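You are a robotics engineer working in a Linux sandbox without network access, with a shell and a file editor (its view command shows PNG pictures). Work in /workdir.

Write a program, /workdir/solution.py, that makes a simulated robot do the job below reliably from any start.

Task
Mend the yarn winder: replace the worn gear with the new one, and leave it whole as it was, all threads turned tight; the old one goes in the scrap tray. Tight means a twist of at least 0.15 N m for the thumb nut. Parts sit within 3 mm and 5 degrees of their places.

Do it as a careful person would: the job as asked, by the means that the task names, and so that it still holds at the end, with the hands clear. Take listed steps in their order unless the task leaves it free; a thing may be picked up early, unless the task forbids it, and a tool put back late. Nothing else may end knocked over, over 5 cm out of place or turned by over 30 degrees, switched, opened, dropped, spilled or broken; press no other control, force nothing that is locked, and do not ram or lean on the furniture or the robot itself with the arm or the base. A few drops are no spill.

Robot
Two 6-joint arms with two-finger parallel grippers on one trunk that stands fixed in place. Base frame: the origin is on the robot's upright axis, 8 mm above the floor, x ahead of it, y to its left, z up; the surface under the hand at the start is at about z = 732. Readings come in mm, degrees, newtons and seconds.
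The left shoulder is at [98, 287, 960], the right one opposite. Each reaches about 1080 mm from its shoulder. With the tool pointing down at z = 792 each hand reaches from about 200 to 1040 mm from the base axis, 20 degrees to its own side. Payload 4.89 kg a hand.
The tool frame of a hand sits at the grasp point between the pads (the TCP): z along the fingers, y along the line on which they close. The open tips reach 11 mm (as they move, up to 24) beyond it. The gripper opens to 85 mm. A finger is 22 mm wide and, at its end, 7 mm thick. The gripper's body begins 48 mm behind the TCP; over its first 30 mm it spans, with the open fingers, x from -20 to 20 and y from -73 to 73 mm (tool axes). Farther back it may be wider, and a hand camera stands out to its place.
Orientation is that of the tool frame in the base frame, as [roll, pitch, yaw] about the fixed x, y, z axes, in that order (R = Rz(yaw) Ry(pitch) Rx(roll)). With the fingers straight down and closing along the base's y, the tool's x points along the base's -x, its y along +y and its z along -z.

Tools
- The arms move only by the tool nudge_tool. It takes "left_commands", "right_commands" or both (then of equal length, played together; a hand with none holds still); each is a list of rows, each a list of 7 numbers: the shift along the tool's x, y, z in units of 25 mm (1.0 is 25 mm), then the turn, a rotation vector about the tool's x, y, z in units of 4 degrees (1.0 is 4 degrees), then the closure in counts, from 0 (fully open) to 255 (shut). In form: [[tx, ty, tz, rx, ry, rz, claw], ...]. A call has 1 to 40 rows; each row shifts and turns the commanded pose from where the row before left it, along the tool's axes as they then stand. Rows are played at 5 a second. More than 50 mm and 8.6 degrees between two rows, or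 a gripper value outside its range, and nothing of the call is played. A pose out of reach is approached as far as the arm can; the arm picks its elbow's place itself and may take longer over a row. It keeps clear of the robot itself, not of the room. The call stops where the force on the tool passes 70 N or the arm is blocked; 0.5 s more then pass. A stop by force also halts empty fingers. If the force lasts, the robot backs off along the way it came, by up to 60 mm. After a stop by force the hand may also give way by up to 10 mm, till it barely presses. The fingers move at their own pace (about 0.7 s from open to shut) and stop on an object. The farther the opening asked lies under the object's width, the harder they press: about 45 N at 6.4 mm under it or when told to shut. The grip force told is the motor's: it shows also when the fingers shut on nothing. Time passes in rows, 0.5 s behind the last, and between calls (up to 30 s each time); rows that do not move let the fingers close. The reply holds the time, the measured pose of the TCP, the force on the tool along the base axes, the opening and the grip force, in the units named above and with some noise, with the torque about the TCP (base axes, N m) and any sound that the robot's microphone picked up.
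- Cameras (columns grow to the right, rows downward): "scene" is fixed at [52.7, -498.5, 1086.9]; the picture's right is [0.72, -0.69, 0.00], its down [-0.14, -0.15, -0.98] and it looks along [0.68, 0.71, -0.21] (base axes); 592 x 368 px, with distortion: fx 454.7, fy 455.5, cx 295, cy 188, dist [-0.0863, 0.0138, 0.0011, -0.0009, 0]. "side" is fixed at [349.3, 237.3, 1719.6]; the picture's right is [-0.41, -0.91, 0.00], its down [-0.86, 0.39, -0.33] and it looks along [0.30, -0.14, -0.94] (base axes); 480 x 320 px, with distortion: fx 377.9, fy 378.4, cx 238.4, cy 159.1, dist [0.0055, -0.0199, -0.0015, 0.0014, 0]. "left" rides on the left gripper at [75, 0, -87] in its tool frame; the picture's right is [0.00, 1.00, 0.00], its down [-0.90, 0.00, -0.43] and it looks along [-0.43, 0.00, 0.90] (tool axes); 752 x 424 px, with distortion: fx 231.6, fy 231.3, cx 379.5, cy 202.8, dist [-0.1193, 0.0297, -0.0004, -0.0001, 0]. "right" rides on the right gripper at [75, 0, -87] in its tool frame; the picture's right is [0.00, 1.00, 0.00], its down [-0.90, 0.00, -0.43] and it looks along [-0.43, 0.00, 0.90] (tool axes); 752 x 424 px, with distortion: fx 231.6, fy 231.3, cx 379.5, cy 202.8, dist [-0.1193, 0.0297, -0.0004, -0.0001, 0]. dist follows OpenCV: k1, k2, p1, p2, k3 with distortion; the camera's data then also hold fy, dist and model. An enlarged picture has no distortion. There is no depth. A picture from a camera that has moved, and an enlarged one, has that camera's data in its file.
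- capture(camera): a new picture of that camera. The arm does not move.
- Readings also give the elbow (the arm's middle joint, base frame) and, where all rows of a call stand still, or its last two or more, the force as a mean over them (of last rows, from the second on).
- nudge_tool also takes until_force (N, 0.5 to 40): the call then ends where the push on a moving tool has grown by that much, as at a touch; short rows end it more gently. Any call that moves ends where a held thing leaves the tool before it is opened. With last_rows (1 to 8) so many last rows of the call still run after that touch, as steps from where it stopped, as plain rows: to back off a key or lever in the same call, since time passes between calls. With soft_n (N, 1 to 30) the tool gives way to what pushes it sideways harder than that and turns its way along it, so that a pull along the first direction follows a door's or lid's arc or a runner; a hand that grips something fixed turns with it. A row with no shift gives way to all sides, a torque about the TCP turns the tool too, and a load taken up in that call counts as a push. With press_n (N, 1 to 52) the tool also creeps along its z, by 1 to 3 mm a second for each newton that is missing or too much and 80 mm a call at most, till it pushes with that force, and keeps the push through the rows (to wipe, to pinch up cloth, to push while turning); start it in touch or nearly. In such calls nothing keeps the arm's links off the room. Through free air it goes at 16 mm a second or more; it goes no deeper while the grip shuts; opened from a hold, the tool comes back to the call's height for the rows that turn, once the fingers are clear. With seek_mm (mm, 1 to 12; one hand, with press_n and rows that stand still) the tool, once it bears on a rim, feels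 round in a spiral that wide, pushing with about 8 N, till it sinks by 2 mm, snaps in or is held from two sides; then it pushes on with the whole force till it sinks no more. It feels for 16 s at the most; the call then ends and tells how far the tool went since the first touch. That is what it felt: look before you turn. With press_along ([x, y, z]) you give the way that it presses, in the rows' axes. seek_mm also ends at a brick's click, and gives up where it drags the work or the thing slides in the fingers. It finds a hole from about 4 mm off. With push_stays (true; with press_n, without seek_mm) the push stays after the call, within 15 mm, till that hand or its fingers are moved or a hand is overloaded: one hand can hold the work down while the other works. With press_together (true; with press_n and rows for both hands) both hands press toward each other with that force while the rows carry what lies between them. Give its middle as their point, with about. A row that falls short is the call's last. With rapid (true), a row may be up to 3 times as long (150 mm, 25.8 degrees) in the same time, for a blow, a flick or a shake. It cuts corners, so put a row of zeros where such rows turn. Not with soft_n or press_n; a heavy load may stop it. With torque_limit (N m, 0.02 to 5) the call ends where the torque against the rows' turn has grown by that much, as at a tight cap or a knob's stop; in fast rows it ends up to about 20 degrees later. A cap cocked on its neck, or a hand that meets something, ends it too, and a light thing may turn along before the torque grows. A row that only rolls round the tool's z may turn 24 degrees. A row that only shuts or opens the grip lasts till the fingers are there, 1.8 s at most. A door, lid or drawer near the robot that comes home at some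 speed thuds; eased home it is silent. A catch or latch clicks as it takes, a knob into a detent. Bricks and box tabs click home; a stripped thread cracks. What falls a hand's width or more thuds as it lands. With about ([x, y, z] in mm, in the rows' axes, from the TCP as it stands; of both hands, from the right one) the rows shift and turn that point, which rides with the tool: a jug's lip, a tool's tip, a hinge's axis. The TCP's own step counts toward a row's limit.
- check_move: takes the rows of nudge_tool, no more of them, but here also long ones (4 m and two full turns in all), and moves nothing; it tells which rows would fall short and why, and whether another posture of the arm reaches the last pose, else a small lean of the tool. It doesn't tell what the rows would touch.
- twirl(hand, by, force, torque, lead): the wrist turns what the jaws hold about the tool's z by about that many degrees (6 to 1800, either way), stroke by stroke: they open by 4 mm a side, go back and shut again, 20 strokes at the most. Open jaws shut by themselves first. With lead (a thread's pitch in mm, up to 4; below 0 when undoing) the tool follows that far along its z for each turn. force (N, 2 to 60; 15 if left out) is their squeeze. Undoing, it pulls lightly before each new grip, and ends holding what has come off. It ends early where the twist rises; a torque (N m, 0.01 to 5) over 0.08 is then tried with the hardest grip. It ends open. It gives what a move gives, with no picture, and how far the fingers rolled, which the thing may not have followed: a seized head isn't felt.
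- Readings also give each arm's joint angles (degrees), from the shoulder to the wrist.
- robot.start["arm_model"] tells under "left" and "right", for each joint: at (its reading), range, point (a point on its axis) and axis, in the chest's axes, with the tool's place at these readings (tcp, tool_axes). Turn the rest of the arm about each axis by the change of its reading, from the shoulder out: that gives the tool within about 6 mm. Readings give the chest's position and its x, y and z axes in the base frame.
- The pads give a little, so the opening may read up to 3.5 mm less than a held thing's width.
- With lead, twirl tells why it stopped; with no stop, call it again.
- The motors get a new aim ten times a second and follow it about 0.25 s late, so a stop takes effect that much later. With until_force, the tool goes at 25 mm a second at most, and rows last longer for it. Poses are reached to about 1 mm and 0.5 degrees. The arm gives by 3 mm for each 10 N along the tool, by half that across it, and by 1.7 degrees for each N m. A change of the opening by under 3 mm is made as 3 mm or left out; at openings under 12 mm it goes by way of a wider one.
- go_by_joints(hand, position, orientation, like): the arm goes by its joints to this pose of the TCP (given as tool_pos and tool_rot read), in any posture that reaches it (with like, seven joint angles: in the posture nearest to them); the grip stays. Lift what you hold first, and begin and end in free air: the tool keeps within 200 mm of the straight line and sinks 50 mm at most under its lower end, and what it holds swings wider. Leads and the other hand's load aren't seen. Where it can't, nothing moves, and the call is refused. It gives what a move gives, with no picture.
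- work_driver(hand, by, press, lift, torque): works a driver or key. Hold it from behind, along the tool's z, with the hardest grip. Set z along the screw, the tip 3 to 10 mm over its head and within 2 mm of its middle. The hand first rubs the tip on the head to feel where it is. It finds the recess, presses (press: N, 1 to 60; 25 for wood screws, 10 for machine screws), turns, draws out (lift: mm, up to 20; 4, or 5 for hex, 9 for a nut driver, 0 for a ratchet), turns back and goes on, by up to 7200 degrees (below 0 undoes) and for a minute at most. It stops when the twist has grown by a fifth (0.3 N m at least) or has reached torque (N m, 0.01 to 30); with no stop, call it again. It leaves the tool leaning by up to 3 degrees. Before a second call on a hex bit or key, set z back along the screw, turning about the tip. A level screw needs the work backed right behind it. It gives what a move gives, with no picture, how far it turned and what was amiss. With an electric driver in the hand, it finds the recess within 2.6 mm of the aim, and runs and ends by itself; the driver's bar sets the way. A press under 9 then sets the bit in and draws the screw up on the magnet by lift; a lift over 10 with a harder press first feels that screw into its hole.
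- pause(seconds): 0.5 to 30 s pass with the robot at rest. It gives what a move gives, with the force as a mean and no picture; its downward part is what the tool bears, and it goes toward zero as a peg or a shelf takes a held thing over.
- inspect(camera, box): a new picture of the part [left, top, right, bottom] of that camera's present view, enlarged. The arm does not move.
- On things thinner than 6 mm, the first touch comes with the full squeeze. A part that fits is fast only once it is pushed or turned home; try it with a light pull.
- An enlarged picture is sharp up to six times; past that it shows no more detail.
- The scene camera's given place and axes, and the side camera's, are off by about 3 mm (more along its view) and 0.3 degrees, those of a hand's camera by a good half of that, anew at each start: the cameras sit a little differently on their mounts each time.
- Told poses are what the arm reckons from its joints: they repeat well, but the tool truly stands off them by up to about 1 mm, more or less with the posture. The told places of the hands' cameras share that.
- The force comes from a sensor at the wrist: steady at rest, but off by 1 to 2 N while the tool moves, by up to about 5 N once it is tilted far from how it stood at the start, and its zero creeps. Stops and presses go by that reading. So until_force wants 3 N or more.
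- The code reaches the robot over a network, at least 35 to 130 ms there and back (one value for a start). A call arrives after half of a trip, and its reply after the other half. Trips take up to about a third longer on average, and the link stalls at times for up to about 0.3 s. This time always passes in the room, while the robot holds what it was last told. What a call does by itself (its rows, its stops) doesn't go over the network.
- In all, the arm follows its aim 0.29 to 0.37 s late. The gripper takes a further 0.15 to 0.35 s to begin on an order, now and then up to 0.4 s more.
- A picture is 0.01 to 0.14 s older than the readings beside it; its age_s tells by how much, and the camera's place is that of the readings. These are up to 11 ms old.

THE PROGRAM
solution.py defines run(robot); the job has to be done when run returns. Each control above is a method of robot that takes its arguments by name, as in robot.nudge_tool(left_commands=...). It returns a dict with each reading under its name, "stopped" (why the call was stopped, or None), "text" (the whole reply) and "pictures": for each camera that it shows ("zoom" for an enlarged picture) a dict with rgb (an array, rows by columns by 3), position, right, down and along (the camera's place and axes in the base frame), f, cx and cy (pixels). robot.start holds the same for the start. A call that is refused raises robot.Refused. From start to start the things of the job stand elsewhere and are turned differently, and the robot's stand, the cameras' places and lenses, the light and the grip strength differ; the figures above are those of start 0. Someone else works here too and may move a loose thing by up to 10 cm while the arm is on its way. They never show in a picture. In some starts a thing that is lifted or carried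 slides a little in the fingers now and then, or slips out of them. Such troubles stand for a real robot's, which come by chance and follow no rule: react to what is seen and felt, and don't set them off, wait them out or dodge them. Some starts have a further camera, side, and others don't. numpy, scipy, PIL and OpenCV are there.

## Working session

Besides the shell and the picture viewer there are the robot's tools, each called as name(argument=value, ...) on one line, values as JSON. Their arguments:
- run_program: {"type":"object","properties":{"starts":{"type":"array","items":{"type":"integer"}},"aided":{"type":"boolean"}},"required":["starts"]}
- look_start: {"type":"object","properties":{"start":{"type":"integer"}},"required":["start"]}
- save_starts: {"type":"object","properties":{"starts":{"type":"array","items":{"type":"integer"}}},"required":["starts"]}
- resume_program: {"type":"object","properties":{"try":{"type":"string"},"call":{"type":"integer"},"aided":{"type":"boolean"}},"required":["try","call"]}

Start 0 reads:
clock: 0.0
left_tool_pos: [482.8, 401.5, 1125.1]
left_tool_rot: [-179.7, 0.1, 179.9]
left_force: [0.0, 0.3, 0.1]
left_torque: [-0.04, 0.0, 0.01]
left_gripper_width: 85.2
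left_finger_force: 0.1
left_joint angles: [-16.1, -12.4, 0.0, 103.6, 91.2, 89.7, -16.2]
left_elbow: [-25.0, 387.9, 1375.0]
right_tool_pos: [543.7, -136.2, 1136.5]
right_tool_rot: [-180.0, 0.0, -180.0]
right_force: [-0.1, -0.2, 0.2]
right_torque: [0.03, -0.01, 0.0]
right_gripper_width: 85.2
right_finger_force: 0.0
right_joint angles: [16.6, 7.1, 0.0, 83.3, 90.4, 90.0, 16.6]
right_elbow: [108.1, -397.9, 1382.0]
chest position: [-0.1, 0.1, 959.9]
chest axes: [[1.0, -0.0005, 0.0], [0.0005, 1.0, 0.0], [0.0, 0.0, 1.0]]
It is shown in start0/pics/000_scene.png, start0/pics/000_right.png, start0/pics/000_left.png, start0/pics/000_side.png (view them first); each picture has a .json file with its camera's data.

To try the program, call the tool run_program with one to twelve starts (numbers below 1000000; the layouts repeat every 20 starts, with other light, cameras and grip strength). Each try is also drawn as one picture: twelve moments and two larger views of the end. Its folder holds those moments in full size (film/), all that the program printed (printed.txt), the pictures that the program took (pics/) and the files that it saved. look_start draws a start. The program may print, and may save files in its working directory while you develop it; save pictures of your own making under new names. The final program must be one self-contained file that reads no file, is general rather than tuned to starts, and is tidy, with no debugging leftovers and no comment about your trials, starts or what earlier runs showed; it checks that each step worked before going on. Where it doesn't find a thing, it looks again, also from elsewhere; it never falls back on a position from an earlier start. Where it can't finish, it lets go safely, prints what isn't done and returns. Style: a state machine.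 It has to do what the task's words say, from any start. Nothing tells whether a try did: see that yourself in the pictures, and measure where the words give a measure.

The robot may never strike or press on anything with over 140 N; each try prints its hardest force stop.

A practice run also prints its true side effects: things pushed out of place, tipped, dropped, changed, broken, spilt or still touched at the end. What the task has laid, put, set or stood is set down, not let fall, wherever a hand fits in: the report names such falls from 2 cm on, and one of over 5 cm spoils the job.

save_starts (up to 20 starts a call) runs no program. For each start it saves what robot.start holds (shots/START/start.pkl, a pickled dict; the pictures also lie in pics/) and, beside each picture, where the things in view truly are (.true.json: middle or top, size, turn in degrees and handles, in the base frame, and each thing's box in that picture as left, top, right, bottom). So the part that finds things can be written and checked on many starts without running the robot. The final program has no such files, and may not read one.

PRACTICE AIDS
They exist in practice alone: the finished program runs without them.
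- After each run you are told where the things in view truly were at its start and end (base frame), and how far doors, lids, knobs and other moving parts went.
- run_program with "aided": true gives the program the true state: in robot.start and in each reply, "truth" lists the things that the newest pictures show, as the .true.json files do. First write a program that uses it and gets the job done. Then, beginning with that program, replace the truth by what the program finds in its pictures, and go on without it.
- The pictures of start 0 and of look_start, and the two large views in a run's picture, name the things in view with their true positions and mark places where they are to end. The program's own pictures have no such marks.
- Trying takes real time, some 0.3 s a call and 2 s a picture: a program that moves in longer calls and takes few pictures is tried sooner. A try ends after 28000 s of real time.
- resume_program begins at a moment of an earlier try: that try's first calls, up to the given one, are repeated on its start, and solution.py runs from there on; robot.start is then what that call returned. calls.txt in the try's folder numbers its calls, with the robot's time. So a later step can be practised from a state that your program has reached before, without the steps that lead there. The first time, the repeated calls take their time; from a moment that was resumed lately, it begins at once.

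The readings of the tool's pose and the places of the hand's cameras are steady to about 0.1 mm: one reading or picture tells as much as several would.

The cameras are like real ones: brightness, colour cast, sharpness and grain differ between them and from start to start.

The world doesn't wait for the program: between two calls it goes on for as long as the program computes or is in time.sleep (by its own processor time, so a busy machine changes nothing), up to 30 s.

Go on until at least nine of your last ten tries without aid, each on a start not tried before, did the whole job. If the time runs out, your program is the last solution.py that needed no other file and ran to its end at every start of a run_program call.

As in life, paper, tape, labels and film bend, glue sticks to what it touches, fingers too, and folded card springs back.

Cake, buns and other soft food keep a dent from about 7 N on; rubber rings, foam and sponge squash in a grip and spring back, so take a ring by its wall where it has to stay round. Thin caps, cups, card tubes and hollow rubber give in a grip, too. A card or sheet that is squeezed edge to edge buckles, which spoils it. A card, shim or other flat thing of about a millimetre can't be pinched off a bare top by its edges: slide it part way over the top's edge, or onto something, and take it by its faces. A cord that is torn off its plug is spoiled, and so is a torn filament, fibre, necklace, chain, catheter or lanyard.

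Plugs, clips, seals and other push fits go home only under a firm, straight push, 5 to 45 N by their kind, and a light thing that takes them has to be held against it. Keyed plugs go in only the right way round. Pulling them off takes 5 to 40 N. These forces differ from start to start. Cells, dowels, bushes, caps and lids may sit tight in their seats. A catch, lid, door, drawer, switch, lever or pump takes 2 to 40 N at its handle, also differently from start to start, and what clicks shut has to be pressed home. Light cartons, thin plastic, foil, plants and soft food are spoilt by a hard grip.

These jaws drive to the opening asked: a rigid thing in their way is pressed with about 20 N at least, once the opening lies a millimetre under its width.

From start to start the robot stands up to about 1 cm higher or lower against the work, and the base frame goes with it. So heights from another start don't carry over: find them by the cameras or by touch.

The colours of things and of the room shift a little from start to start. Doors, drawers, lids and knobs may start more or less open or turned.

```bash
cd /workdir; ls -laR . | head -50; cat start0/pics/*.json
```

```text
.:
total 16
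drwxr-xr-x  4 agent agent 4096 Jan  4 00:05 .
drwxr-xr-x 22 root  root  4096 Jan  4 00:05 ..
drwxr-xr-x  2 agent agent 4096 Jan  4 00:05 pics
drwxr-xr-x  3 agent agent 4096 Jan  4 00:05 start0

./pics:
total 8
drwxr-xr-x 2 agent agent 4096 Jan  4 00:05 .
drwxr-xr-x 4 agent agent 4096 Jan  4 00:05 ..

./start0:
total 12
drwxr-xr-x 3 agent agent 4096 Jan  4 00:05 .
drwxr-xr-x 4 agent agent 4096 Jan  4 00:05 ..
drwxr-xr-x 2 agent agent 4096 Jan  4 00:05 pics

./start0/pics:
total 1328
drwxr-xr-x 2 agent agent   4096 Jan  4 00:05 .
drwxr-xr-x 3 agent agent   4096 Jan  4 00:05 ..
-rw-r--r-- 1 agent agent    273 Jan  1  1970 000_left.json
-rw-r--r-- 1 agent agent 343631 Jan  1  1970 000_left.png
-rw-r--r-- 1 agent agent    275 Jan  1  1970 000_right.json
-rw-r--r-- 1 agent agent 465861 Jan  1  1970 000_right.png
-rw-r--r-- 1 agent agent    274 Jan  1  1970 000_scene.json
-rw-r--r-- 1 agent agent 310105 Jan  1  1970 000_scene.png
-rw-r--r-- 1 agent agent    274 Jan  1  1970 000_side.json
-rw-r--r-- 1 agent agent 209545 Jan  1  1970 000_side.png
{"position": [406.1, 403.1, 1211.5], "right": [0.002, 1.0, -0.0047], "down": [0.9012, 0.0002, 0.4334], "along": [0.4333, -0.0051, -0.9012], "f": 231.6, "cx": 379.5, "cy": 202.8, "fy": 231.3, "dist": [-0.1193, 0.0297, -0.0004, -0.0001, 0], "model": "radial", "age_s": 0.025}{"position": [469.0, -135.5, 1225.6], "right": [0.0017, 1.0, 0.0001], "down": [0.9018, -0.0016, 0.4323], "along": [0.4323, -0.0006, -0.9018], "f": 231.6, "cx": 379.5, "cy": 202.8, "fy": 231.3, "dist": [-0.1193, 0.0297, -0.0004, -0.0001, 0], "model": "radial", "age_s": 0.035}{"position": [52.7, -498.5, 1086.9], "right": [0.7205, -0.6934, 0.0], "down": [-0.1428, -0.1484, -0.9786], "along": [0.6786, 0.7051, -0.206], "f": 454.7, "cx": 295.0, "cy": 188.0, "fy": 455.5, "dist":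 [-0.0863, 0.0138, 0.0011, -0.0009, 0], "model": "radial", "age_s": 0.075}{"position": [349.3, 237.3, 1719.6], "right": [-0.413, -0.9107, 0.0], "down": [-0.8584, 0.3893, -0.334], "along": [0.3042, -0.1379, -0.9426], "f": 377.9, "cx": 238.4, "cy": 159.1, "fy": 378.4, "dist": [0.0055, -0.0199, -0.0015, 0.0014, 0], "model": "radial", "age_s": 0.082}
```

View /workdir/start0/pics/000_scene.png

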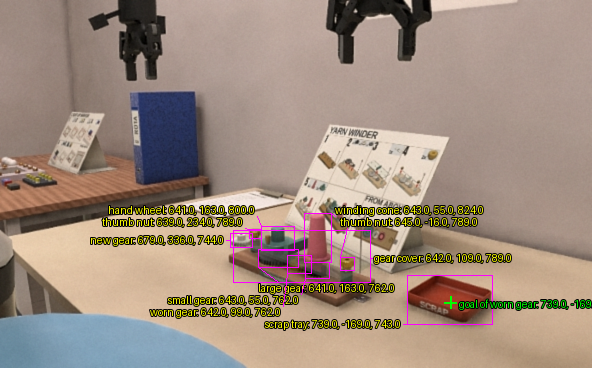

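View /workdir/start0/pics/000_right.png

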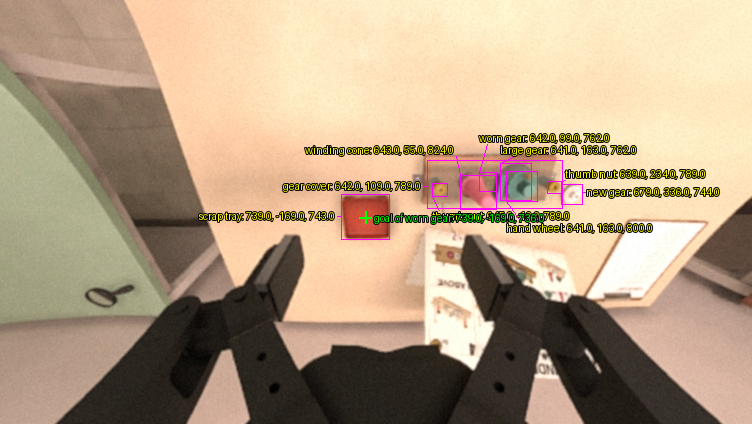

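View /workdir/start0/pics/000_left.png

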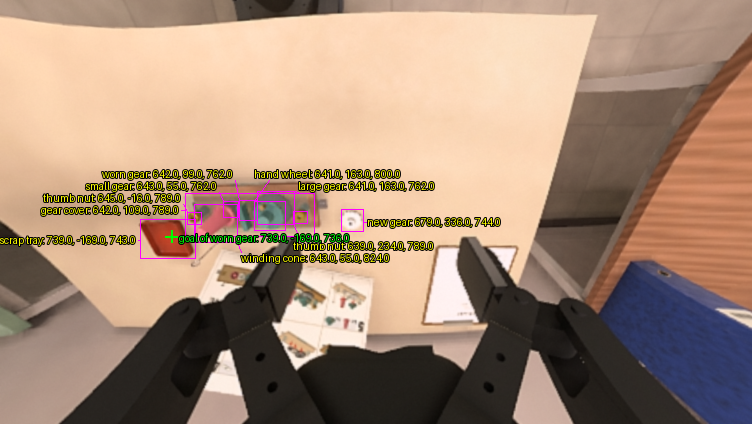

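View /workdir/start0/pics/000_side.png

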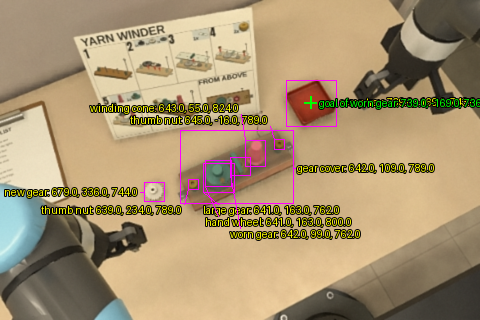

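save_starts(starts=[0,1,2,3,4,5,6,7,8,9,10,11,12,13,14,15,16,17,18,19])

```text
shots/0: start.pkl, pics/000_scene.true.json, pics/000_right.true.json, pics/000_left.true.json, pics/000_side.true.json
shots/1: start.pkl, pics/000_scene.true.json, pics/000_right.true.json, pics/000_left.true.json, pics/000_side.true.json
shots/2: start.pkl, pics/000_scene.true.json, pics/000_right.true.json, pics/000_left.true.json, pics/000_side.true.json
shots/3: start.pkl, pics/000_scene.true.json, pics/000_right.true.json, pics/000_left.true.json, pics/000_side.true.json
shots/4: start.pkl, pics/000_scene.true.json, pics/000_right.true.json, pics/000_left.true.json, pics/000_side.true.json
shots/5: start.pkl, pics/000_scene.true.json, pics/000_right.true.json, pics/000_left.true.json, pics/000_side.true.json
shots/6: start.pkl, pics/000_scene.true.json, pics/000_right.true.json, pics/000_left.true.json, pics/000_side.true.json
shots/7: start.pkl, pics/000_scene.true.json, pics/000_right.true.json, pics/000_left.true.json, pics/000_side.true.json
shots/8: start.pkl, pics/000_scene.true.json, pics/000_right.true.json, pics/000_left.true.json, pics/000_side.true.json
shots/9: start.pkl, pics/000_scene.true.json, pics/000_right.true.json, pics/000_left.true.json, pics/000_side.true.json
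shots/10: start.pkl, pics/000_scene.true.json, pics/000_right.true.json, pics/000_left.true.json, pics/000_side.true.json
shots/11: start.pkl, pics/000_scene.true.json, pics/000_right.true.json, pics/000_left.true.json, pics/000_side.true.json
shots/12: start.pkl, pics/000_scene.true.json, pics/000_right.true.json, pics/000_left.true.json, pics/000_side.true.json
shots/13: start.pkl, pics/000_scene.true.json, pics/000_right.true.json, pics/000_left.true.json, pics/000_side.true.json
shots/14: start.pkl, pics/000_scene.true.json, pics/000_right.true.json, pics/000_left.true.json, pics/000_side.true.json
shots/15: start.pkl, pics/000_scene.true.json, pics/000_right.true.json, pics/000_left.true.json, pics/000_side.true.json
shots/16: start.pkl, pics/000_scene.true.json, pics/000_right.true.json, pics/000_left.true.json, pics/000_side.true.json
shots/17: start.pkl, pics/000_scene.true.json, pics/000_right.true.json, pics/000_left.true.json, pics/000_side.true.json
shots/18: start.pkl, pics/000_scene.true.json, pics/000_right.true.json, pics/000_left.true.json, pics/000_side.true.json
shots/19: start.pkl, pics/000_scene.true.json, pics/000_right.true.json, pics/000_left.true.json, pics/000_side.true.json
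```

```bash
cd /workdir; ls shots/0 shots/0/pics; cat shots/0/pics/000_side.true.json; python3 -c "
import pickle
d=pickle.load(open('shots/0/start.pkl','rb'))
for k,v in d.items():
    if k!='pictures': print(k, v)
for k,v in d['pictures'].items(): print(k,{a:(b if a!='rgb' else b.shape) for a,b in v.items()})
"; nproc; free -g; python3 -c "import cv2,scipy,numpy;print(cv2.__version__,scipy.__version__,numpy.__version__)"; pip list 2>/dev/null
```

```text
shots/0:
pics
start.pkl

shots/0/pics:
000_left.json
000_left.png
000_left.true.json
000_right.json
000_right.png
000_right.true.json
000_scene.json
000_scene.png
000_scene.true.json
000_side.json
000_side.png
000_side.true.json
{"time_s": 0.0, "things": [{"name": "large gear", "centre": [641.0, 163.0, 762.0], "size": [79.0, 79.0, 24.0], "yaw": -89.0, "tilt": 0, "foot_top_z": [750.0, 774.0], "box": [203, 163, 234, 192]}, {"name": "small gear", "centre": [643.0, 55.0, 762.0], "size": [39.0, 39.0, 24.0], "yaw": -89.0, "tilt": 0, "foot_top_z": [750.0, 774.0]}, {"name": "new gear", "centre": [679.0, 336.0, 744.0], "size": [47.0, 47.0, 24.0], "yaw": 23.0, "tilt": 0, "foot_top_z": [732.0, 756.0], "box": [144, 182, 164, 201]}, {"name": "gear cover", "centre": [642.0, 109.0, 789.0], "size": [286.0, 96.0, 28.0], "yaw": -89.0, "tilt": 0, "foot_top_z": [775.0, 803.0], "box": [180, 130, 293, 203]}, {"name": "thumb nut", "centre": [639.0, 234.0, 789.0], "size": [26.0, 26.0, 16.0], "yaw": -89.0, "tilt": 0, "foot_top_z": [781.0, 797.0], "box": [188, 179, 198, 189]}, {"name": "thumb nut", "centre": [645.0, -16.0, 789.0], "size": [26.0, 26.0, 16.0], "yaw": -89.0, "tilt": 0, "foot_top_z": [781.0, 797.0], "box": [274, 139, 284, 149]}, {"name": "hand wheel", "centre": [641.0, 163.0, 800.0], "size": [68.0, 68.0, 36.0], "yaw": -89.0, "tilt":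 0, "foot_top_z": [782.0, 818.0], "box": [205, 160, 231, 186]}, {"name": "winding cone", "centre": [643.0, 55.0, 824.0], "size": [52.0, 52.0, 83.0], "yaw": -89.0, "tilt": 0, "foot_top_z": [782.0, 865.0], "box": [245, 140, 265, 166]}, {"name": "worn gear", "centre": [642.0, 99.0, 762.0], "size": [47.0, 47.0, 24.0], "yaw": -89.0, "tilt": 0, "foot_top_z": [750.0, 774.0], "box": [230, 157, 250, 175]}, {"name": "scrap tray", "top": [739.0, -169.0, 736.0], "size": [96.0, 96.0], "yaw": -89.0}, {"name": "scrap tray", "centre": [739.0, -169.0, 743.0], "size": [110.0, 110.0, 22.0], "yaw": -89.0, "tilt": 0, "foot_top_z": [732.0, 754.0], "box": [286, 80, 336, 126]}]}stopped None
text clock: 0.0
left_tool_pos: [482.8, 401.5, 1125.1]
left_tool_rot: [-179.7, 0.1, 179.9]
left_force: [0.0, 0.3, 0.1]
left_torque: [-0.04, 0.0, 0.01]
left_gripper_width: 85.2
left_finger_force: 0.1
left_joint angles: [-16.1, -12.4, 0.0, 103.6, 91.2, 89.7, -16.2]
left_elbow: [-25.0, 387.9, 1375.0]
right_tool_pos: [543.7, -136.2, 1136.5]
right_tool_rot: [-180.0, 0.0, -180.0]
right_force: [-0.1, -0.2, 0.2]
right_torque: [0.03, -0.01, 0.0]
right_gripper_width: 85.2
right_finger_force: 0.0
right_joint angles: [16.6, 7.1, 0.0, 83.3, 90.4, 90.0, 16.6]
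right_elbow: [108.1, -397.9, 1382.0]
chest position: [-0.1, 0.1, 959.9]
chest axes: [[1.0, -0.0005, 0.0], [0.0005, 1.0, 0.0], [0.0, 0.0, 1.0]]
clock 0.0
left_tool_pos [482.8, 401.5, 1125.1]
left_tool_rot [-179.7, 0.1, 179.9]
left_force [0.0, 0.3, 0.1]
left_torque [-0.04, 0.0, 0.01]
left_gripper_width 85.2
left_finger_force 0.1
left_joint angles [-16.1, -12.4, 0.0, 103.6, 91.2, 89.7, -16.2]
left_elbow [-25.0, 387.9, 1375.0]
right_tool_pos [543.7, -136.2, 1136.5]
right_tool_rot [-180.0, 0.0, -180.0]
right_force [-0.1, -0.2, 0.2]
right_torque [0.03, -0.01, 0.0]
right_gripper_width 85.2
right_finger_force 0.0
right_joint angles [16.6, 7.1, 0.0, 83.3, 90.4, 90.0, 16.6]
right_elbow [108.1, -397.9, 1382.0]
chest position [-0.1, 0.1, 959.9]
chest axes [[1.0, -0.0005, 0.0], [0.0005, 1.0, 0.0], [0.0, 0.0, 1.0]]
arm_model {'left': {'at': [-16.15, -12.38, 0.01, 103.55, 91.17, 89.74, -16.19], 'range': [[-170.0, 170.0], [-95.0, 112.0], [0.0, 0.0], [2.0, 164.0], [-66.0, 273.0], [-170.0, 170.0], [-175.0, 175.0]], 'point': [[60.0, 420.0, 0.0], [98.4, 287.4, 0.0], [98.4, 287.4, 0.0], [-25.5, 387.9, 415.1], [350.9, 496.9, 407.1], [386.2, 375.0, 407.1], [482.4, 402.3, 307.1]], 'axis': [[0.0, 0.0, -1.0], [-0.2781, 0.9605, 0.0], [0.0, 0.0, 0.0], [-0.2781, 0.9605, 0.0], [0.2781, -0.9605, 0.0], [0.9605, 0.2781, -0.0002], [-0.0011, 0.0044, 1.0]], 'slides': [False, False, False, False, False, False, False], 'tcp': [482.6, 401.7, 165.0], 'tool_axes': [[-1.0, 0.0008, -0.0011], [0.0008, 1.0, -0.0044], [0.0011, -0.0044, -1.0]]}, 'right': {'at': [16.59, 7.13, 0.0, 83.31, 90.43, 89.97, 16.61], 'range': [[-170.0, 170.0], [-95.0, 112.0], [0.0, 0.0], [2.0, 164.0], [-66.0, 273.0], [-170.0, 170.0], [-175.0, 175.0]], 'point': [[60.0, -420.0, 0.0], [20.6, -287.7, 0.0], [20.6, -287.7, 0.0], [108.6, -398.2, 421.7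], [484.3, -286.3, 418.7], [448.0, -164.6, 418.7], [543.8, -136.0, 318.7]], 'axis': [[0.0, 0.0, 1.0], [-0.2855, 0.9584, 0.0], [0.0, 0.0, 0.0], [-0.2855, 0.9584, 0.0], [0.2855, -0.9584, 0.0], [-0.9584, -0.2855, 0.0003], [-0.0004, 0.0004, -1.0]], 'slides': [False, False, False, False, False, False, False], 'tcp': [543.7, -135.9, 176.6], 'tool_axes': [[-1.0, 0.0004, 0.0004], [0.0004, 1.0, 0.0004], [-0.0004, 0.0004, -1.0]]}}
scene {'position': array([  52.7, -498.5, 1086.9]), 'right': array([ 0.7205, -0.6934,  0.    ]), 'down': array([-0.1428, -0.1484, -0.9786]), 'along': array([ 0.6786,  0.7051, -0.206 ]), 'f': 454.7, 'cx': 295.0, 'cy': 188.0, 'fy': 455.5, 'dist': array([-0.0863,  0.0138,  0.0011, -0.0009,  0.    ]), 'model': 'radial', 'age_s': 0.075, 'rgb': (368, 592, 3)}
right {'position': array([ 469. , -135.5, 1225.6]), 'right': array([1.7e-03, 1.0e+00, 1.0e-04]), 'down': array([ 0.9018, -0.0016,  0.4323]), 'along': array([ 4.323e-01, -6.000e-04, -9.018e-01]), 'f': 231.6, 'cx': 379.5, 'cy': 202.8, 'fy': 231.3, 'dist': array([-1.193e-01,  2.970e-02, -4.000e-04, -1.000e-04,  0.000e+00]), 'model': 'radial', 'age_s': 0.035, 'rgb': (424, 752, 3)}
left {'position': array([ 406.1,  403.1, 1211.5]), 'right': array([ 0.002 ,  1.    , -0.0047]), 'down': array([9.012e-01, 2.000e-04, 4.334e-01]), 'along': array([ 0.4333, -0.0051, -0.9012]), 'f': 231.6, 'cx': 379.5, 'cy': 202.8, 'fy': 231.3, 'dist': array([-1.193e-01,  2.970e-02, -4.000e-04, -1.000e-04,  0.000e+00]), 'model': 'radial', 'age_s': 0.025, 'rgb': (424, 752, 3)}
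side {'position': array([ 349.3,  237.3, 1719.6]), 'right': array([-0.413 , -0.9107,  0.    ]), 'down': array([-0.8584,  0.3893, -0.334 ]), 'along': array([ 0.3042, -0.1379, -0.9426]), 'f': 377.9, 'cx': 238.4, 'cy': 159.1, 'fy': 378.4, 'dist': array([ 0.0055, -0.0199, -0.0015,  0.0014,  0.    ]), 'model': 'radial', 'age_s': 0.082, 'rgb': (320, 480, 3)}
2
               total        used        free      shared  buff/cache   available
Mem:               3           0           3           0           0           3
Swap:              0           0           0
4.12.0 1.16.1 2.3.5
```

```bash
cd /workdir; cat > summ.py <<'E'
import pickle,json,glob,sys
for s in range(20):
    d=pickle.load(open(f'shots/{s}/start.pkl','rb'))
    th={}
    for f in glob.glob(f'shots/{s}/pics/*.true.json'):
        for t in json.load(open(f))['things']:
            if 'centre' in t: th[(t['name'],tuple(t['centre']))]=t
    print('---',s,list(d['pictures']),d['left_tool_pos'],d['right_tool_pos'], d['chest position'])
    for k in sorted(th): 
        t=th[k];print('   ',k[0],t['centre'],t['size'],t['yaw'],t['tilt'],t['foot_top_z'])
E
python3 summ.py
```

```text
--- 0 ['scene', 'right', 'left', 'side'] [482.8, 401.5, 1125.1] [543.7, -136.2, 1136.5] [-0.1, 0.1, 959.9]
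    gear cover [642.0, 109.0, 789.0] [286.0, 96.0, 28.0] -89.0 0 [775.0, 803.0]
    hand wheel [641.0, 163.0, 800.0] [68.0, 68.0, 36.0] -89.0 0 [782.0, 818.0]
    large gear [641.0, 163.0, 762.0] [79.0, 79.0, 24.0] -89.0 0 [750.0, 774.0]
    new gear [679.0, 336.0, 744.0] [47.0, 47.0, 24.0] 23.0 0 [732.0, 756.0]
    scrap tray [739.0, -169.0, 743.0] [110.0, 110.0, 22.0] -89.0 0 [732.0, 754.0]
    small gear [643.0, 55.0, 762.0] [39.0, 39.0, 24.0] -89.0 0 [750.0, 774.0]
    thumb nut [639.0, 234.0, 789.0] [26.0, 26.0, 16.0] -89.0 0 [781.0, 797.0]
    thumb nut [645.0, -16.0, 789.0] [26.0, 26.0, 16.0] -89.0 0 [781.0, 797.0]
    winding cone [643.0, 55.0, 824.0] [52.0, 52.0, 83.0] -89.0 0 [782.0, 865.0]
    worn gear [642.0, 99.0, 762.0] [47.0, 47.0, 24.0] -89.0 0 [750.0, 774.0]
--- 1 ['scene', 'right', 'left', 'side'] [528.9, 185.8, 1100.2] [620.2, -342.3, 1129.4] [0.1, 0.0, 960.0]
    gear cover [598.0, -41.0, 802.0] [286.0, 96.0, 28.0] -94.0 0 [788.0, 816.0]
    hand wheel [602.0, 12.0, 813.0] [68.0, 68.0, 36.0] -94.0 0 [795.0, 831.0]
    large gear [602.0, 12.0, 775.0] [79.0, 79.0, 24.0] -94.0 0 [763.0, 787.0]
    new gear [784.0, 192.0, 757.0] [47.0, 47.0, 24.0] -72.0 0 [745.0, 769.0]
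    scrap tray [670.0, -327.0, 756.0] [110.0, 110.0, 22.0] -94.0 0 [745.0, 767.0]
    small gear [595.0, -95.0, 775.0] [39.0, 39.0, 24.0] -94.0 0 [763.0, 787.0]
    thumb nut [590.0, -166.0, 802.0] [26.0, 26.0, 16.0] -94.0 0 [794.0, 810.0]
    thumb nut [606.0, 83.0, 802.0] [26.0, 26.0, 16.0] -94.0 0 [794.0, 810.0]
    winding cone [595.0, -95.0, 837.0] [52.0, 52.0, 83.0] -94.0 0 [795.0, 878.0]
    worn gear [598.0, -51.0, 775.0] [47.0, 47.0, 24.0] -94.0 0 [763.0, 787.0]
--- 2 ['scene', 'right', 'left', 'side'] [687.7, 382.9, 1050.3] [550.0, -106.6, 1123.1] [-0.1, -0.1, 960.1]
    clipboard [856.0, 632.0, 744.0] [228.0, 320.0, 18.0] -85.0 0 [735.0, 753.0]
    gear cover [643.0, 58.0, 792.0] [286.0, 96.0, 28.0] -82.0 0 [778.0, 806.0]
    hand wheel [636.0, 111.0, 803.0] [68.0, 68.0, 36.0] -82.0 0 [785.0, 821.0]
    large gear [636.0, 111.0, 765.0] [79.0, 79.0, 24.0] -82.0 0 [753.0, 777.0]
    new gear [675.0, 370.0, 747.0] [47.0, 47.0, 24.0] -42.0 0 [735.0, 759.0]
    small gear [651.0, 4.0, 765.0] [39.0, 39.0, 24.0] -82.0 0 [753.0, 777.0]
    thumb nut [626.0, 182.0, 792.0] [26.0, 26.0, 16.0] -82.0 0 [784.0, 800.0]
    thumb nut [660.0, -66.0, 792.0] [26.0, 26.0, 16.0] -82.0 0 [784.0, 800.0]
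    winding cone [651.0, 4.0, 826.0] [52.0, 52.0, 83.0] -82.0 0 [785.0, 868.0]
    worn gear [645.0, 48.0, 765.0] [47.0, 47.0, 24.0] -82.0 0 [753.0, 777.0]
--- 3 ['scene', 'right', 'left', 'side'] [484.7, 366.3, 1135.9] [631.0, -206.0, 1090.5] [-0.1, 0.0, 960.0]
    gear cover [665.0, 88.0, 800.0] [286.0, 96.0, 28.0] -89.0 0 [786.0, 814.0]
    hand wheel [664.0, 142.0, 811.0] [68.0, 68.0, 36.0] -89.0 0 [793.0, 829.0]
    large gear [664.0, 142.0, 774.0] [79.0, 79.0, 24.0] -89.0 0 [762.0, 786.0]
    new gear [759.0, 375.0, 756.0] [47.0, 47.0, 24.0] -156.0 0 [744.0, 768.0]
    scrap tray [760.0, -191.0, 754.0] [110.0, 110.0, 22.0] -89.0 0 [743.0, 765.0]
    small gear [666.0, 34.0, 774.0] [39.0, 39.0, 24.0] -89.0 0 [762.0, 786.0]
    thumb nut [663.0, 213.0, 800.0] [26.0, 26.0, 16.0] -89.0 0 [792.0, 808.0]
    thumb nut [668.0, -37.0, 800.0] [26.0, 26.0, 16.0] -89.0 0 [792.0, 808.0]
    winding cone [666.0, 34.0, 835.0] [52.0, 52.0, 83.0] -89.0 0 [793.0, 876.0]
    worn gear [666.0, 78.0, 774.0] [47.0, 47.0, 24.0] -89.0 0 [762.0, 786.0]
--- 4 ['scene', 'right', 'left', 'side'] [501.0, 251.2, 1086.0] [537.4, -159.1, 1092.1] [0.0, -0.1, 959.9]
    gear cover [766.0, 5.0, 794.0] [286.0, 96.0, 28.0] -103.0 0 [780.0, 808.0]
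    hand wheel [778.0, 57.0, 805.0] [68.0, 68.0, 36.0] -103.0 0 [787.0, 823.0]
    large gear [778.0, 57.0, 767.0] [79.0, 79.0, 24.0] -103.0 0 [755.0, 779.0]
    new gear [802.0, 258.0, 749.0] [47.0, 47.0, 24.0] 56.0 0 [737.0, 761.0]
    scrap tray [789.0, -288.0, 748.0] [110.0, 110.0, 22.0] -103.0 0 [737.0, 759.0]
    small gear [753.0, -48.0, 767.0] [39.0, 39.0, 24.0] -103.0 0 [755.0, 779.0]
    thumb nut [737.0, -117.0, 794.0] [26.0, 26.0, 16.0] -103.0 0 [786.0, 802.0]
    thumb nut [794.0, 126.0, 794.0] [26.0, 26.0, 16.0] -103.0 0 [786.0, 802.0]
    winding cone [753.0, -48.0, 828.0] [52.0, 52.0, 83.0] -103.0 0 [787.0, 870.0]
    worn gear [764.0, -5.0, 767.0] [47.0, 47.0, 24.0] -103.0 0 [755.0, 779.0]
--- 5 ['scene', 'right', 'left', 'side'] [547.2, 308.9, 1158.0] [534.4, -170.3, 1131.9] [-0.0, 0.0, 960.0]
    gear cover [704.0, 29.0, 806.0] [286.0, 96.0, 28.0] -82.0 0 [792.0, 820.0]
    hand wheel [697.0, 82.0, 817.0] [68.0, 68.0, 36.0] -82.0 0 [799.0, 835.0]
    large gear [697.0, 82.0, 779.0] [79.0, 79.0, 24.0] -82.0 0 [767.0, 791.0]
    new gear [759.0, 209.0, 761.0] [47.0, 47.0, 24.0] 37.0 0 [749.0, 773.0]
    small gear [711.0, -25.0, 779.0] [39.0, 39.0, 24.0] -82.0 0 [767.0, 791.0]
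    thumb nut [687.0, 153.0, 806.0] [26.0, 26.0, 16.0] -82.0 0 [798.0, 814.0]
    thumb nut [721.0, -95.0, 806.0] [26.0, 26.0, 16.0] -82.0 0 [798.0, 814.0]
    winding cone [711.0, -25.0, 840.0] [52.0, 52.0, 83.0] -82.0 0 [799.0, 882.0]
    worn gear [705.0, 19.0, 779.0] [47.0, 47.0, 24.0] -82.0 0 [767.0, 791.0]
--- 6 ['scene', 'right', 'left', 'side'] [647.0, 279.8, 1063.4] [535.0, -167.9, 1148.7] [0.2, -0.0, 959.9]
    gear cover [686.0, 38.0, 804.0] [286.0, 96.0, 28.0] -88.0 0 [790.0, 818.0]
    hand wheel [684.0, 92.0, 815.0] [68.0, 68.0, 36.0] -88.0 0 [797.0, 833.0]
    large gear [684.0, 92.0, 777.0] [79.0, 79.0, 24.0] -88.0 0 [765.0, 789.0]
    new gear [617.0, 324.0, 759.0] [47.0, 47.0, 24.0] 104.0 0 [747.0, 771.0]
    small gear [688.0, -16.0, 777.0] [39.0, 39.0, 24.0] -88.0 0 [765.0, 789.0]
    thumb nut [682.0, 163.0, 804.0] [26.0, 26.0, 16.0] -88.0 0 [796.0, 812.0]
    thumb nut [691.0, -87.0, 804.0] [26.0, 26.0, 16.0] -88.0 0 [796.0, 812.0]
    winding cone [688.0, -16.0, 839.0] [52.0, 52.0, 83.0] -88.0 0 [797.0, 880.0]
    worn gear [687.0, 28.0, 777.0] [47.0, 47.0, 24.0] -88.0 0 [765.0, 789.0]
--- 7 ['scene', 'right', 'left', 'side'] [501.6, 250.1, 1046.7] [623.9, -163.9, 1053.8] [-0.0, -0.0, 959.9]
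    gear cover [762.0, 60.0, 790.0] [286.0, 96.0, 28.0] -77.0 0 [776.0, 804.0]
    hand wheel [750.0, 113.0, 801.0] [68.0, 68.0, 36.0] -77.0 0 [783.0, 819.0]
    large gear [750.0, 113.0, 763.0] [79.0, 79.0, 24.0] -77.0 0 [751.0, 775.0]
    new gear [655.0, 255.0, 745.0] [47.0, 47.0, 24.0] -6.0 0 [733.0, 757.0]
    scrap tray [913.0, -193.0, 744.0] [110.0, 110.0, 22.0] -77.0 0 [733.0, 755.0]
    small gear [774.0, 8.0, 763.0] [39.0, 39.0, 24.0] -77.0 0 [751.0, 775.0]
    thumb nut [734.0, 182.0, 790.0] [26.0, 26.0, 16.0] -77.0 0 [782.0, 798.0]
    thumb nut [790.0, -62.0, 790.0] [26.0, 26.0, 16.0] -77.0 0 [782.0, 798.0]
    winding cone [774.0, 8.0, 824.0] [52.0, 52.0, 83.0] -77.0 0 [783.0, 866.0]
    worn gear [764.0, 51.0, 763.0] [47.0, 47.0, 24.0] -77.0 0 [751.0, 775.0]
--- 8 ['scene', 'right', 'left', 'side'] [612.0, 258.6, 1117.6] [636.7, -143.0, 1048.2] [-0.1, 0.0, 960.2]
    gear cover [586.0, 34.0, 800.0] [286.0, 96.0, 28.0] -86.0 0 [786.0, 814.0]
    hand wheel [582.0, 88.0, 811.0] [68.0, 68.0, 36.0] -86.0 0 [793.0, 829.0]
    large gear [582.0, 88.0, 773.0] [79.0, 79.0, 24.0] -86.0 0 [761.0, 785.0]
    leaflet [869.0, 79.0, 875.0] [420.0, 193.0, 265.0] -73.0 0 [743.0, 1008.0]
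    new gear [649.0, 254.0, 755.0] [47.0, 47.0, 24.0] 83.0 0 [743.0, 767.0]
    scrap tray [697.0, -238.0, 754.0] [110.0, 110.0, 22.0] -86.0 0 [743.0, 765.0]
    small gear [590.0, -20.0, 773.0] [39.0, 39.0, 24.0] -86.0 0 [761.0, 785.0]
    thumb nut [577.0, 159.0, 800.0] [26.0, 26.0, 16.0] -86.0 0 [792.0, 808.0]
    thumb nut [596.0, -91.0, 800.0] [26.0, 26.0, 16.0] -86.0 0 [792.0, 808.0]
    winding cone [590.0, -20.0, 834.0] [52.0, 52.0, 83.0] -86.0 0 [793.0, 876.0]
    worn gear [587.0, 24.0, 773.0] [47.0, 47.0, 24.0] -86.0 0 [761.0, 785.0]
--- 9 ['scene', 'right', 'left', 'side'] [567.6, 236.6, 1087.0] [601.6, -217.0, 1042.6] [-0.2, 0.1, 960.1]
    gear cover [778.0, 64.0, 789.0] [286.0, 96.0, 28.0] -101.0 0 [775.0, 803.0]
    hand wheel [789.0, 117.0, 800.0] [68.0, 68.0, 36.0] -101.0 0 [782.0, 818.0]
    large gear [789.0, 117.0, 762.0] [79.0, 79.0, 24.0] -101.0 0 [750.0, 774.0]
    new gear [621.0, 76.0, 744.0] [47.0, 47.0, 24.0] 94.0 0 [732.0, 756.0]
    scrap tray [811.0, -229.0, 743.0] [110.0, 110.0, 22.0] -101.0 0 [732.0, 754.0]
    small gear [767.0, 11.0, 762.0] [39.0, 39.0, 24.0] -101.0 0 [750.0, 774.0]
    thumb nut [753.0, -59.0, 789.0] [26.0, 26.0, 16.0] -101.0 0 [781.0, 797.0]
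    thumb nut [803.0, 186.0, 789.0] [26.0, 26.0, 16.0] -101.0 0 [781.0, 797.0]
    winding cone [767.0, 11.0, 823.0] [52.0, 52.0, 83.0] -101.0 0 [782.0, 865.0]
    worn gear [776.0, 54.0, 762.0] [47.0, 47.0, 24.0] -101.0 0 [750.0, 774.0]
--- 10 ['scene', 'right', 'left', 'side'] [619.1, 200.1, 1054.0] [620.8, -436.7, 1107.6] [-0.0, -0.1, 960.1]
    gear cover [730.0, -144.0, 795.0] [286.0, 96.0, 28.0] -95.0 0 [781.0, 809.0]
    hand wheel [735.0, -90.0, 806.0] [68.0, 68.0, 36.0] -95.0 0 [788.0, 824.0]
    large gear [735.0, -90.0, 768.0] [79.0, 79.0, 24.0] -95.0 0 [756.0, 780.0]
    new gear [850.0, 57.0, 750.0] [47.0, 47.0, 24.0] 60.0 0 [738.0, 762.0]
    scrap tray [796.0, -431.0, 749.0] [110.0, 110.0, 22.0] -95.0 0 [738.0, 760.0]
    small gear [726.0, -198.0, 768.0] [39.0, 39.0, 24.0] -95.0 0 [756.0, 780.0]
    thumb nut [720.0, -268.0, 795.0] [26.0, 26.0, 16.0] -95.0 0 [787.0, 803.0]
    thumb nut [741.0, -19.0, 795.0] [26.0, 26.0, 16.0] -95.0 0 [787.0, 803.0]
    winding cone [726.0, -198.0, 829.0] [52.0, 52.0, 83.0] -95.0 0 [788.0, 871.0]
    worn gear [729.0, -154.0, 768.0] [47.0, 47.0, 24.0] -95.0 0 [756.0, 780.0]
--- 11 ['scene', 'right', 'left', 'side'] [523.1, 367.3, 1063.9] [630.2, -90.4, 1033.8] [0.1, -0.1, 960.0]
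    gear cover [702.0, 100.0, 787.0] [286.0, 96.0, 28.0] -83.0 0 [773.0, 801.0]
    hand wheel [696.0, 154.0, 798.0] [68.0, 68.0, 36.0] -83.0 0 [780.0, 816.0]
    large gear [696.0, 154.0, 760.0] [79.0, 79.0, 24.0] -83.0 0 [748.0, 772.0]
    new gear [621.0, 452.0, 742.0] [47.0, 47.0, 24.0] 64.0 0 [730.0, 754.0]
    scrap tray [824.0, -167.0, 741.0] [110.0, 110.0, 22.0] -83.0 0 [730.0, 752.0]
    small gear [708.0, 46.0, 760.0] [39.0, 39.0, 24.0] -83.0 0 [748.0, 772.0]
    thumb nut [687.0, 224.0, 787.0] [26.0, 26.0, 16.0] -83.0 0 [779.0, 795.0]
    thumb nut [717.0, -24.0, 787.0] [26.0, 26.0, 16.0] -83.0 0 [779.0, 795.0]
    winding cone [708.0, 46.0, 822.0] [52.0, 52.0, 83.0] -83.0 0 [780.0, 863.0]
    worn gear [703.0, 90.0, 760.0] [47.0, 47.0, 24.0] -83.0 0 [748.0, 772.0]
--- 12 ['scene', 'right', 'left', 'side'] [625.0, 346.4, 1080.6] [600.0, -131.5, 1100.3] [-0.1, 0.1, 960.0]
    gear cover [636.0, 113.0, 791.0] [286.0, 96.0, 28.0] -88.0 0 [777.0, 805.0]
    hand wheel [634.0, 166.0, 802.0] [68.0, 68.0, 36.0] -88.0 0 [784.0, 820.0]
    large gear [634.0, 166.0, 764.0] [79.0, 79.0, 24.0] -88.0 0 [752.0, 776.0]
    new gear [772.0, 140.0, 746.0] [47.0, 47.0, 24.0] 20.0 0 [734.0, 758.0]
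    scrap tray [736.0, -164.0, 745.0] [110.0, 110.0, 22.0] -88.0 0 [734.0, 756.0]
    small gear [638.0, 59.0, 764.0] [39.0, 39.0, 24.0] -88.0 0 [752.0, 776.0]
    thumb nut [631.0, 237.0, 791.0] [26.0, 26.0, 16.0] -88.0 0 [783.0, 799.0]
    thumb nut [640.0, -12.0, 791.0] [26.0, 26.0, 16.0] -88.0 0 [783.0, 799.0]
    winding cone [638.0, 59.0, 826.0] [52.0, 52.0, 83.0] -88.0 0 [784.0, 867.0]
    worn gear [636.0, 103.0, 764.0] [47.0, 47.0, 24.0] -88.0 0 [752.0, 776.0]
--- 13 ['scene', 'right', 'left', 'side'] [549.4, 110.9, 1102.4] [592.0, -422.2, 1064.6] [0.1, -0.0, 960.2]
    gear cover [708.0, -170.0, 801.0] [286.0, 96.0, 28.0] -99.0 0 [787.0, 815.0]
    hand wheel [717.0, -117.0, 812.0] [68.0, 68.0, 36.0] -99.0 0 [794.0, 830.0]
    large gear [717.0, -117.0, 774.0] [79.0, 79.0, 24.0] -99.0 0 [762.0, 786.0]
    new gear [779.0, 55.0, 756.0] [47.0, 47.0, 24.0] 75.0 0 [744.0, 768.0]
    scrap tray [752.0, -461.0, 755.0] [110.0, 110.0, 22.0] -99.0 0 [744.0, 766.0]
    small gear [699.0, -223.0, 774.0] [39.0, 39.0, 24.0] -99.0 0 [762.0, 786.0]
    thumb nut [688.0, -293.0, 801.0] [26.0, 26.0, 16.0] -99.0 0 [793.0, 809.0]
    thumb nut [728.0, -47.0, 801.0] [26.0, 26.0, 16.0] -99.0 0 [793.0, 809.0]
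    winding cone [699.0, -223.0, 835.0] [52.0, 52.0, 83.0] -99.0 0 [794.0, 877.0]
    worn gear [706.0, -180.0, 774.0] [47.0, 47.0, 24.0] -99.0 0 [762.0, 786.0]
--- 14 ['scene', 'right', 'left', 'side'] [640.9, 336.1, 1073.3] [538.8, -154.5, 1082.1] [0.1, -0.1, 960.0]
    gear cover [675.0, 66.0, 803.0] [286.0, 96.0, 28.0] -87.0 0 [789.0, 817.0]
    hand wheel [672.0, 120.0, 814.0] [68.0, 68.0, 36.0] -87.0 0 [796.0, 832.0]
    large gear [672.0, 120.0, 776.0] [79.0, 79.0, 24.0] -87.0 0 [764.0, 788.0]
    leaflet [937.0, 96.0, 879.0] [420.0, 193.0, 265.0] -97.0 0 [746.0, 1012.0]
    new gear [661.0, 353.0, 758.0] [47.0, 47.0, 24.0] -162.0 0 [746.0, 770.0]
    scrap tray [779.0, -210.0, 757.0] [110.0, 110.0, 22.0] -87.0 0 [746.0, 768.0]
    small gear [678.0, 12.0, 776.0] [39.0, 39.0, 24.0] -87.0 0 [764.0, 788.0]
    thumb nut [669.0, 190.0, 803.0] [26.0, 26.0, 16.0] -87.0 0 [795.0, 811.0]
    thumb nut [681.0, -59.0, 803.0] [26.0, 26.0, 16.0] -87.0 0 [795.0, 811.0]
    winding cone [678.0, 12.0, 838.0] [52.0, 52.0, 83.0] -87.0 0 [796.0, 879.0]
    worn gear [675.0, 56.0, 776.0] [47.0, 47.0, 24.0] -87.0 0 [764.0, 788.0]
--- 15 ['scene', 'right', 'left', 'side'] [537.3, 332.6, 1122.0] [536.2, -165.6, 1080.3] [-0.1, 0.1, 960.1]
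    gear cover [669.0, 39.0, 796.0] [286.0, 96.0, 28.0] -95.0 0 [782.0, 810.0]
    hand wheel [674.0, 93.0, 807.0] [68.0, 68.0, 36.0] -95.0 0 [789.0, 825.0]
    large gear [674.0, 93.0, 769.0] [79.0, 79.0, 24.0] -95.0 0 [757.0, 781.0]
    new gear [779.0, 275.0, 751.0] [47.0, 47.0, 24.0] 44.0 0 [739.0, 763.0]
    scrap tray [734.0, -248.0, 750.0] [110.0, 110.0, 22.0] -95.0 0 [739.0, 761.0]
    small gear [664.0, -15.0, 769.0] [39.0, 39.0, 24.0] -95.0 0 [757.0, 781.0]
    thumb nut [658.0, -86.0, 796.0] [26.0, 26.0, 16.0] -95.0 0 [788.0, 804.0]
    thumb nut [680.0, 163.0, 796.0] [26.0, 26.0, 16.0] -95.0 0 [788.0, 804.0]
    winding cone [664.0, -15.0, 830.0] [52.0, 52.0, 83.0] -95.0 0 [789.0, 872.0]
    worn gear [668.0, 29.0, 769.0] [47.0, 47.0, 24.0] -95.0 0 [757.0, 781.0]
--- 16 ['scene', 'right', 'left', 'side'] [547.7, 120.3, 1131.7] [484.3, -282.1, 1100.2] [-0.0, 0.1, 960.0]
    gear cover [626.0, -110.0, 796.0] [286.0, 96.0, 28.0] -99.0 0 [782.0, 810.0]
    hand wheel [634.0, -57.0, 807.0] [68.0, 68.0, 36.0] -99.0 0 [789.0, 825.0]
    large gear [634.0, -57.0, 769.0] [79.0, 79.0, 24.0] -99.0 0 [757.0, 781.0]
    new gear [610.0, 194.0, 751.0] [47.0, 47.0, 24.0] 128.0 0 [739.0, 763.0]
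    scrap tray [673.0, -400.0, 750.0] [110.0, 110.0, 22.0] -99.0 0 [739.0, 761.0]
    small gear [618.0, -163.0, 769.0] [39.0, 39.0, 24.0] -99.0 0 [757.0, 781.0]
    thumb nut [607.0, -234.0, 796.0] [26.0, 26.0, 16.0] -99.0 0 [788.0, 804.0]
    thumb nut [644.0, 14.0, 796.0] [26.0, 26.0, 16.0] -99.0 0 [788.0, 804.0]
    winding cone [618.0, -163.0, 830.0] [52.0, 52.0, 83.0] -99.0 0 [789.0, 872.0]
    worn gear [624.0, -120.0, 769.0] [47.0, 47.0, 24.0] -99.0 0 [757.0, 781.0]
--- 17 ['scene', 'right', 'left', 'side'] [558.3, 49.9, 1047.3] [624.8, -397.0, 1041.9] [0.0, -0.0, 960.0]
    gear cover [683.0, -153.0, 790.0] [286.0, 96.0, 28.0] -103.0 0 [776.0, 804.0]
    hand wheel [695.0, -100.0, 801.0] [68.0, 68.0, 36.0] -103.0 0 [783.0, 819.0]
    large gear [695.0, -100.0, 763.0] [79.0, 79.0, 24.0] -103.0 0 [751.0, 775.0]
    leaflet [924.0, -162.0, 866.0] [420.0, 193.0, 265.0] -113.0 0 [733.0, 999.0]
    new gear [542.0, -240.0, 745.0] [47.0, 47.0, 24.0] -101.0 0 [733.0, 757.0]
    scrap tray [707.0, -446.0, 744.0] [110.0, 110.0, 22.0] -103.0 0 [733.0, 755.0]
    small gear [671.0, -205.0, 763.0] [39.0, 39.0, 24.0] -103.0 0 [751.0, 775.0]
    thumb nut [655.0, -275.0, 790.0] [26.0, 26.0, 16.0] -103.0 0 [782.0, 798.0]
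    thumb nut [711.0, -31.0, 790.0] [26.0, 26.0, 16.0] -103.0 0 [782.0, 798.0]
    winding cone [671.0, -205.0, 825.0] [52.0, 52.0, 83.0] -103.0 0 [783.0, 866.0]
    worn gear [681.0, -163.0, 763.0] [47.0, 47.0, 24.0] -103.0 0 [751.0, 775.0]
--- 18 ['scene', 'right', 'left', 'side'] [586.6, 360.8, 1121.6] [539.8, -152.8, 1136.4] [-0.0, 0.1, 960.1]
    gear cover [716.0, 30.0, 797.0] [286.0, 96.0, 28.0] -82.0 0 [783.0, 811.0]
    hand wheel [709.0, 84.0, 808.0] [68.0, 68.0, 36.0] -82.0 0 [790.0, 826.0]
    large gear [709.0, 84.0, 770.0] [79.0, 79.0, 24.0] -82.0 0 [758.0, 782.0]
    new gear [714.0, 262.0, 752.0] [47.0, 47.0, 24.0] -50.0 0 [740.0, 764.0]
    small gear [723.0, -23.0, 770.0] [39.0, 39.0, 24.0] -82.0 0 [758.0, 782.0]
    thumb nut [699.0, 154.0, 797.0] [26.0, 26.0, 16.0] -82.0 0 [789.0, 805.0]
    thumb nut [732.0, -94.0, 797.0] [26.0, 26.0, 16.0] -82.0 0 [789.0, 805.0]
    winding cone [723.0, -23.0, 832.0] [52.0, 52.0, 83.0] -82.0 0 [790.0, 873.0]
    worn gear [717.0, 20.0, 770.0] [47.0, 47.0, 24.0] -82.0 0 [758.0, 782.0]
--- 19 ['scene', 'right', 'left', 'side'] [661.8, 316.0, 1062.4] [684.2, -257.3, 1050.1] [-0.1, 0.1, 960.0]
    gear cover [643.0, -39.0, 793.0] [286.0, 96.0, 28.0] -96.0 0 [779.0, 807.0]
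    hand wheel [649.0, 14.0, 804.0] [68.0, 68.0, 36.0] -96.0 0 [786.0, 822.0]
    large gear [649.0, 14.0, 766.0] [79.0, 79.0, 24.0] -96.0 0 [754.0, 778.0]
    leaflet [955.0, -90.0, 868.0] [420.0, 193.0, 265.0] -99.0 0 [736.0, 1001.0]
    new gear [786.0, 74.0, 748.0] [47.0, 47.0, 24.0] 112.0 0 [736.0, 760.0]
    scrap tray [700.0, -328.0, 747.0] [110.0, 110.0, 22.0] -96.0 0 [736.0, 758.0]
    small gear [637.0, -93.0, 766.0] [39.0, 39.0, 24.0] -96.0 0 [754.0, 778.0]
    thumb nut [629.0, -164.0, 793.0] [26.0, 26.0, 16.0] -96.0 0 [785.0, 801.0]
    thumb nut [657.0, 85.0, 793.0] [26.0, 26.0, 16.0] -96.0 0 [785.0, 801.0]
    winding cone [637.0, -93.0, 827.0] [52.0, 52.0, 83.0] -96.0 0 [786.0, 869.0]
    worn gear [642.0, -49.0, 766.0] [47.0, 47.0, 24.0] -96.0 0 [754.0, 778.0]
```

```bash
cd /workdir; python3 -c "
from PIL import Image
import os
for cam in ['scene','side','left','right']:
  for part in range(2):
    ims=[Image.open(f'shots/{s}/pics/000_{cam}.png') for s in range(part*10,part*10+10) if os.path.exists(f'shots/{s}/pics/000_{cam}.png')]
    w=max(i.width for i in ims);h=max(i.height for i in ims)
    print(cam,[i.size for i in ims])
    M=Image.new('RGB',(w*3,h*4))
    for k,i in enumerate(ims): M.paste(i,((k%3)*w,(k//3)*h))
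    M.save(f'pics/m_{cam}{part}.png')
"
```

```text
scene [(592, 368), (592, 368), (592, 368), (592, 368), (592, 368), (592, 368), (592, 368), (592, 368), (592, 368), (592, 368)]
scene [(592, 368), (592, 368), (592, 368), (592, 368), (592, 368), (592, 368), (592, 368), (592, 368), (592, 368), (592, 368)]
side [(480, 320), (480, 320), (480, 320), (480, 320), (480, 320), (480, 320), (480, 320), (480, 320), (480, 320), (480, 320)]
side [(480, 320), (480, 320), (480, 320), (480, 320), (480, 320), (480, 320), (480, 320), (480, 320), (480, 320), (480, 320)]
left [(752, 424), (752, 424), (752, 424), (752, 424), (752, 424), (752, 424), (752, 424), (752, 424), (752, 424), (752, 424)]
left [(752, 424), (752, 424), (752, 424), (752, 424), (752, 424), (752, 424), (752, 424), (752, 424), (752, 424), (752, 424)]
right [(752, 424), (752, 424), (752, 424), (752, 424), (752, 424), (752, 424), (752, 424), (752, 424), (752, 424), (752, 424)]
right [(752, 424), (752, 424), (752, 424), (752, 424), (752, 424), (752, 424), (752, 424), (752, 424), (752, 424), (752, 424)]
```

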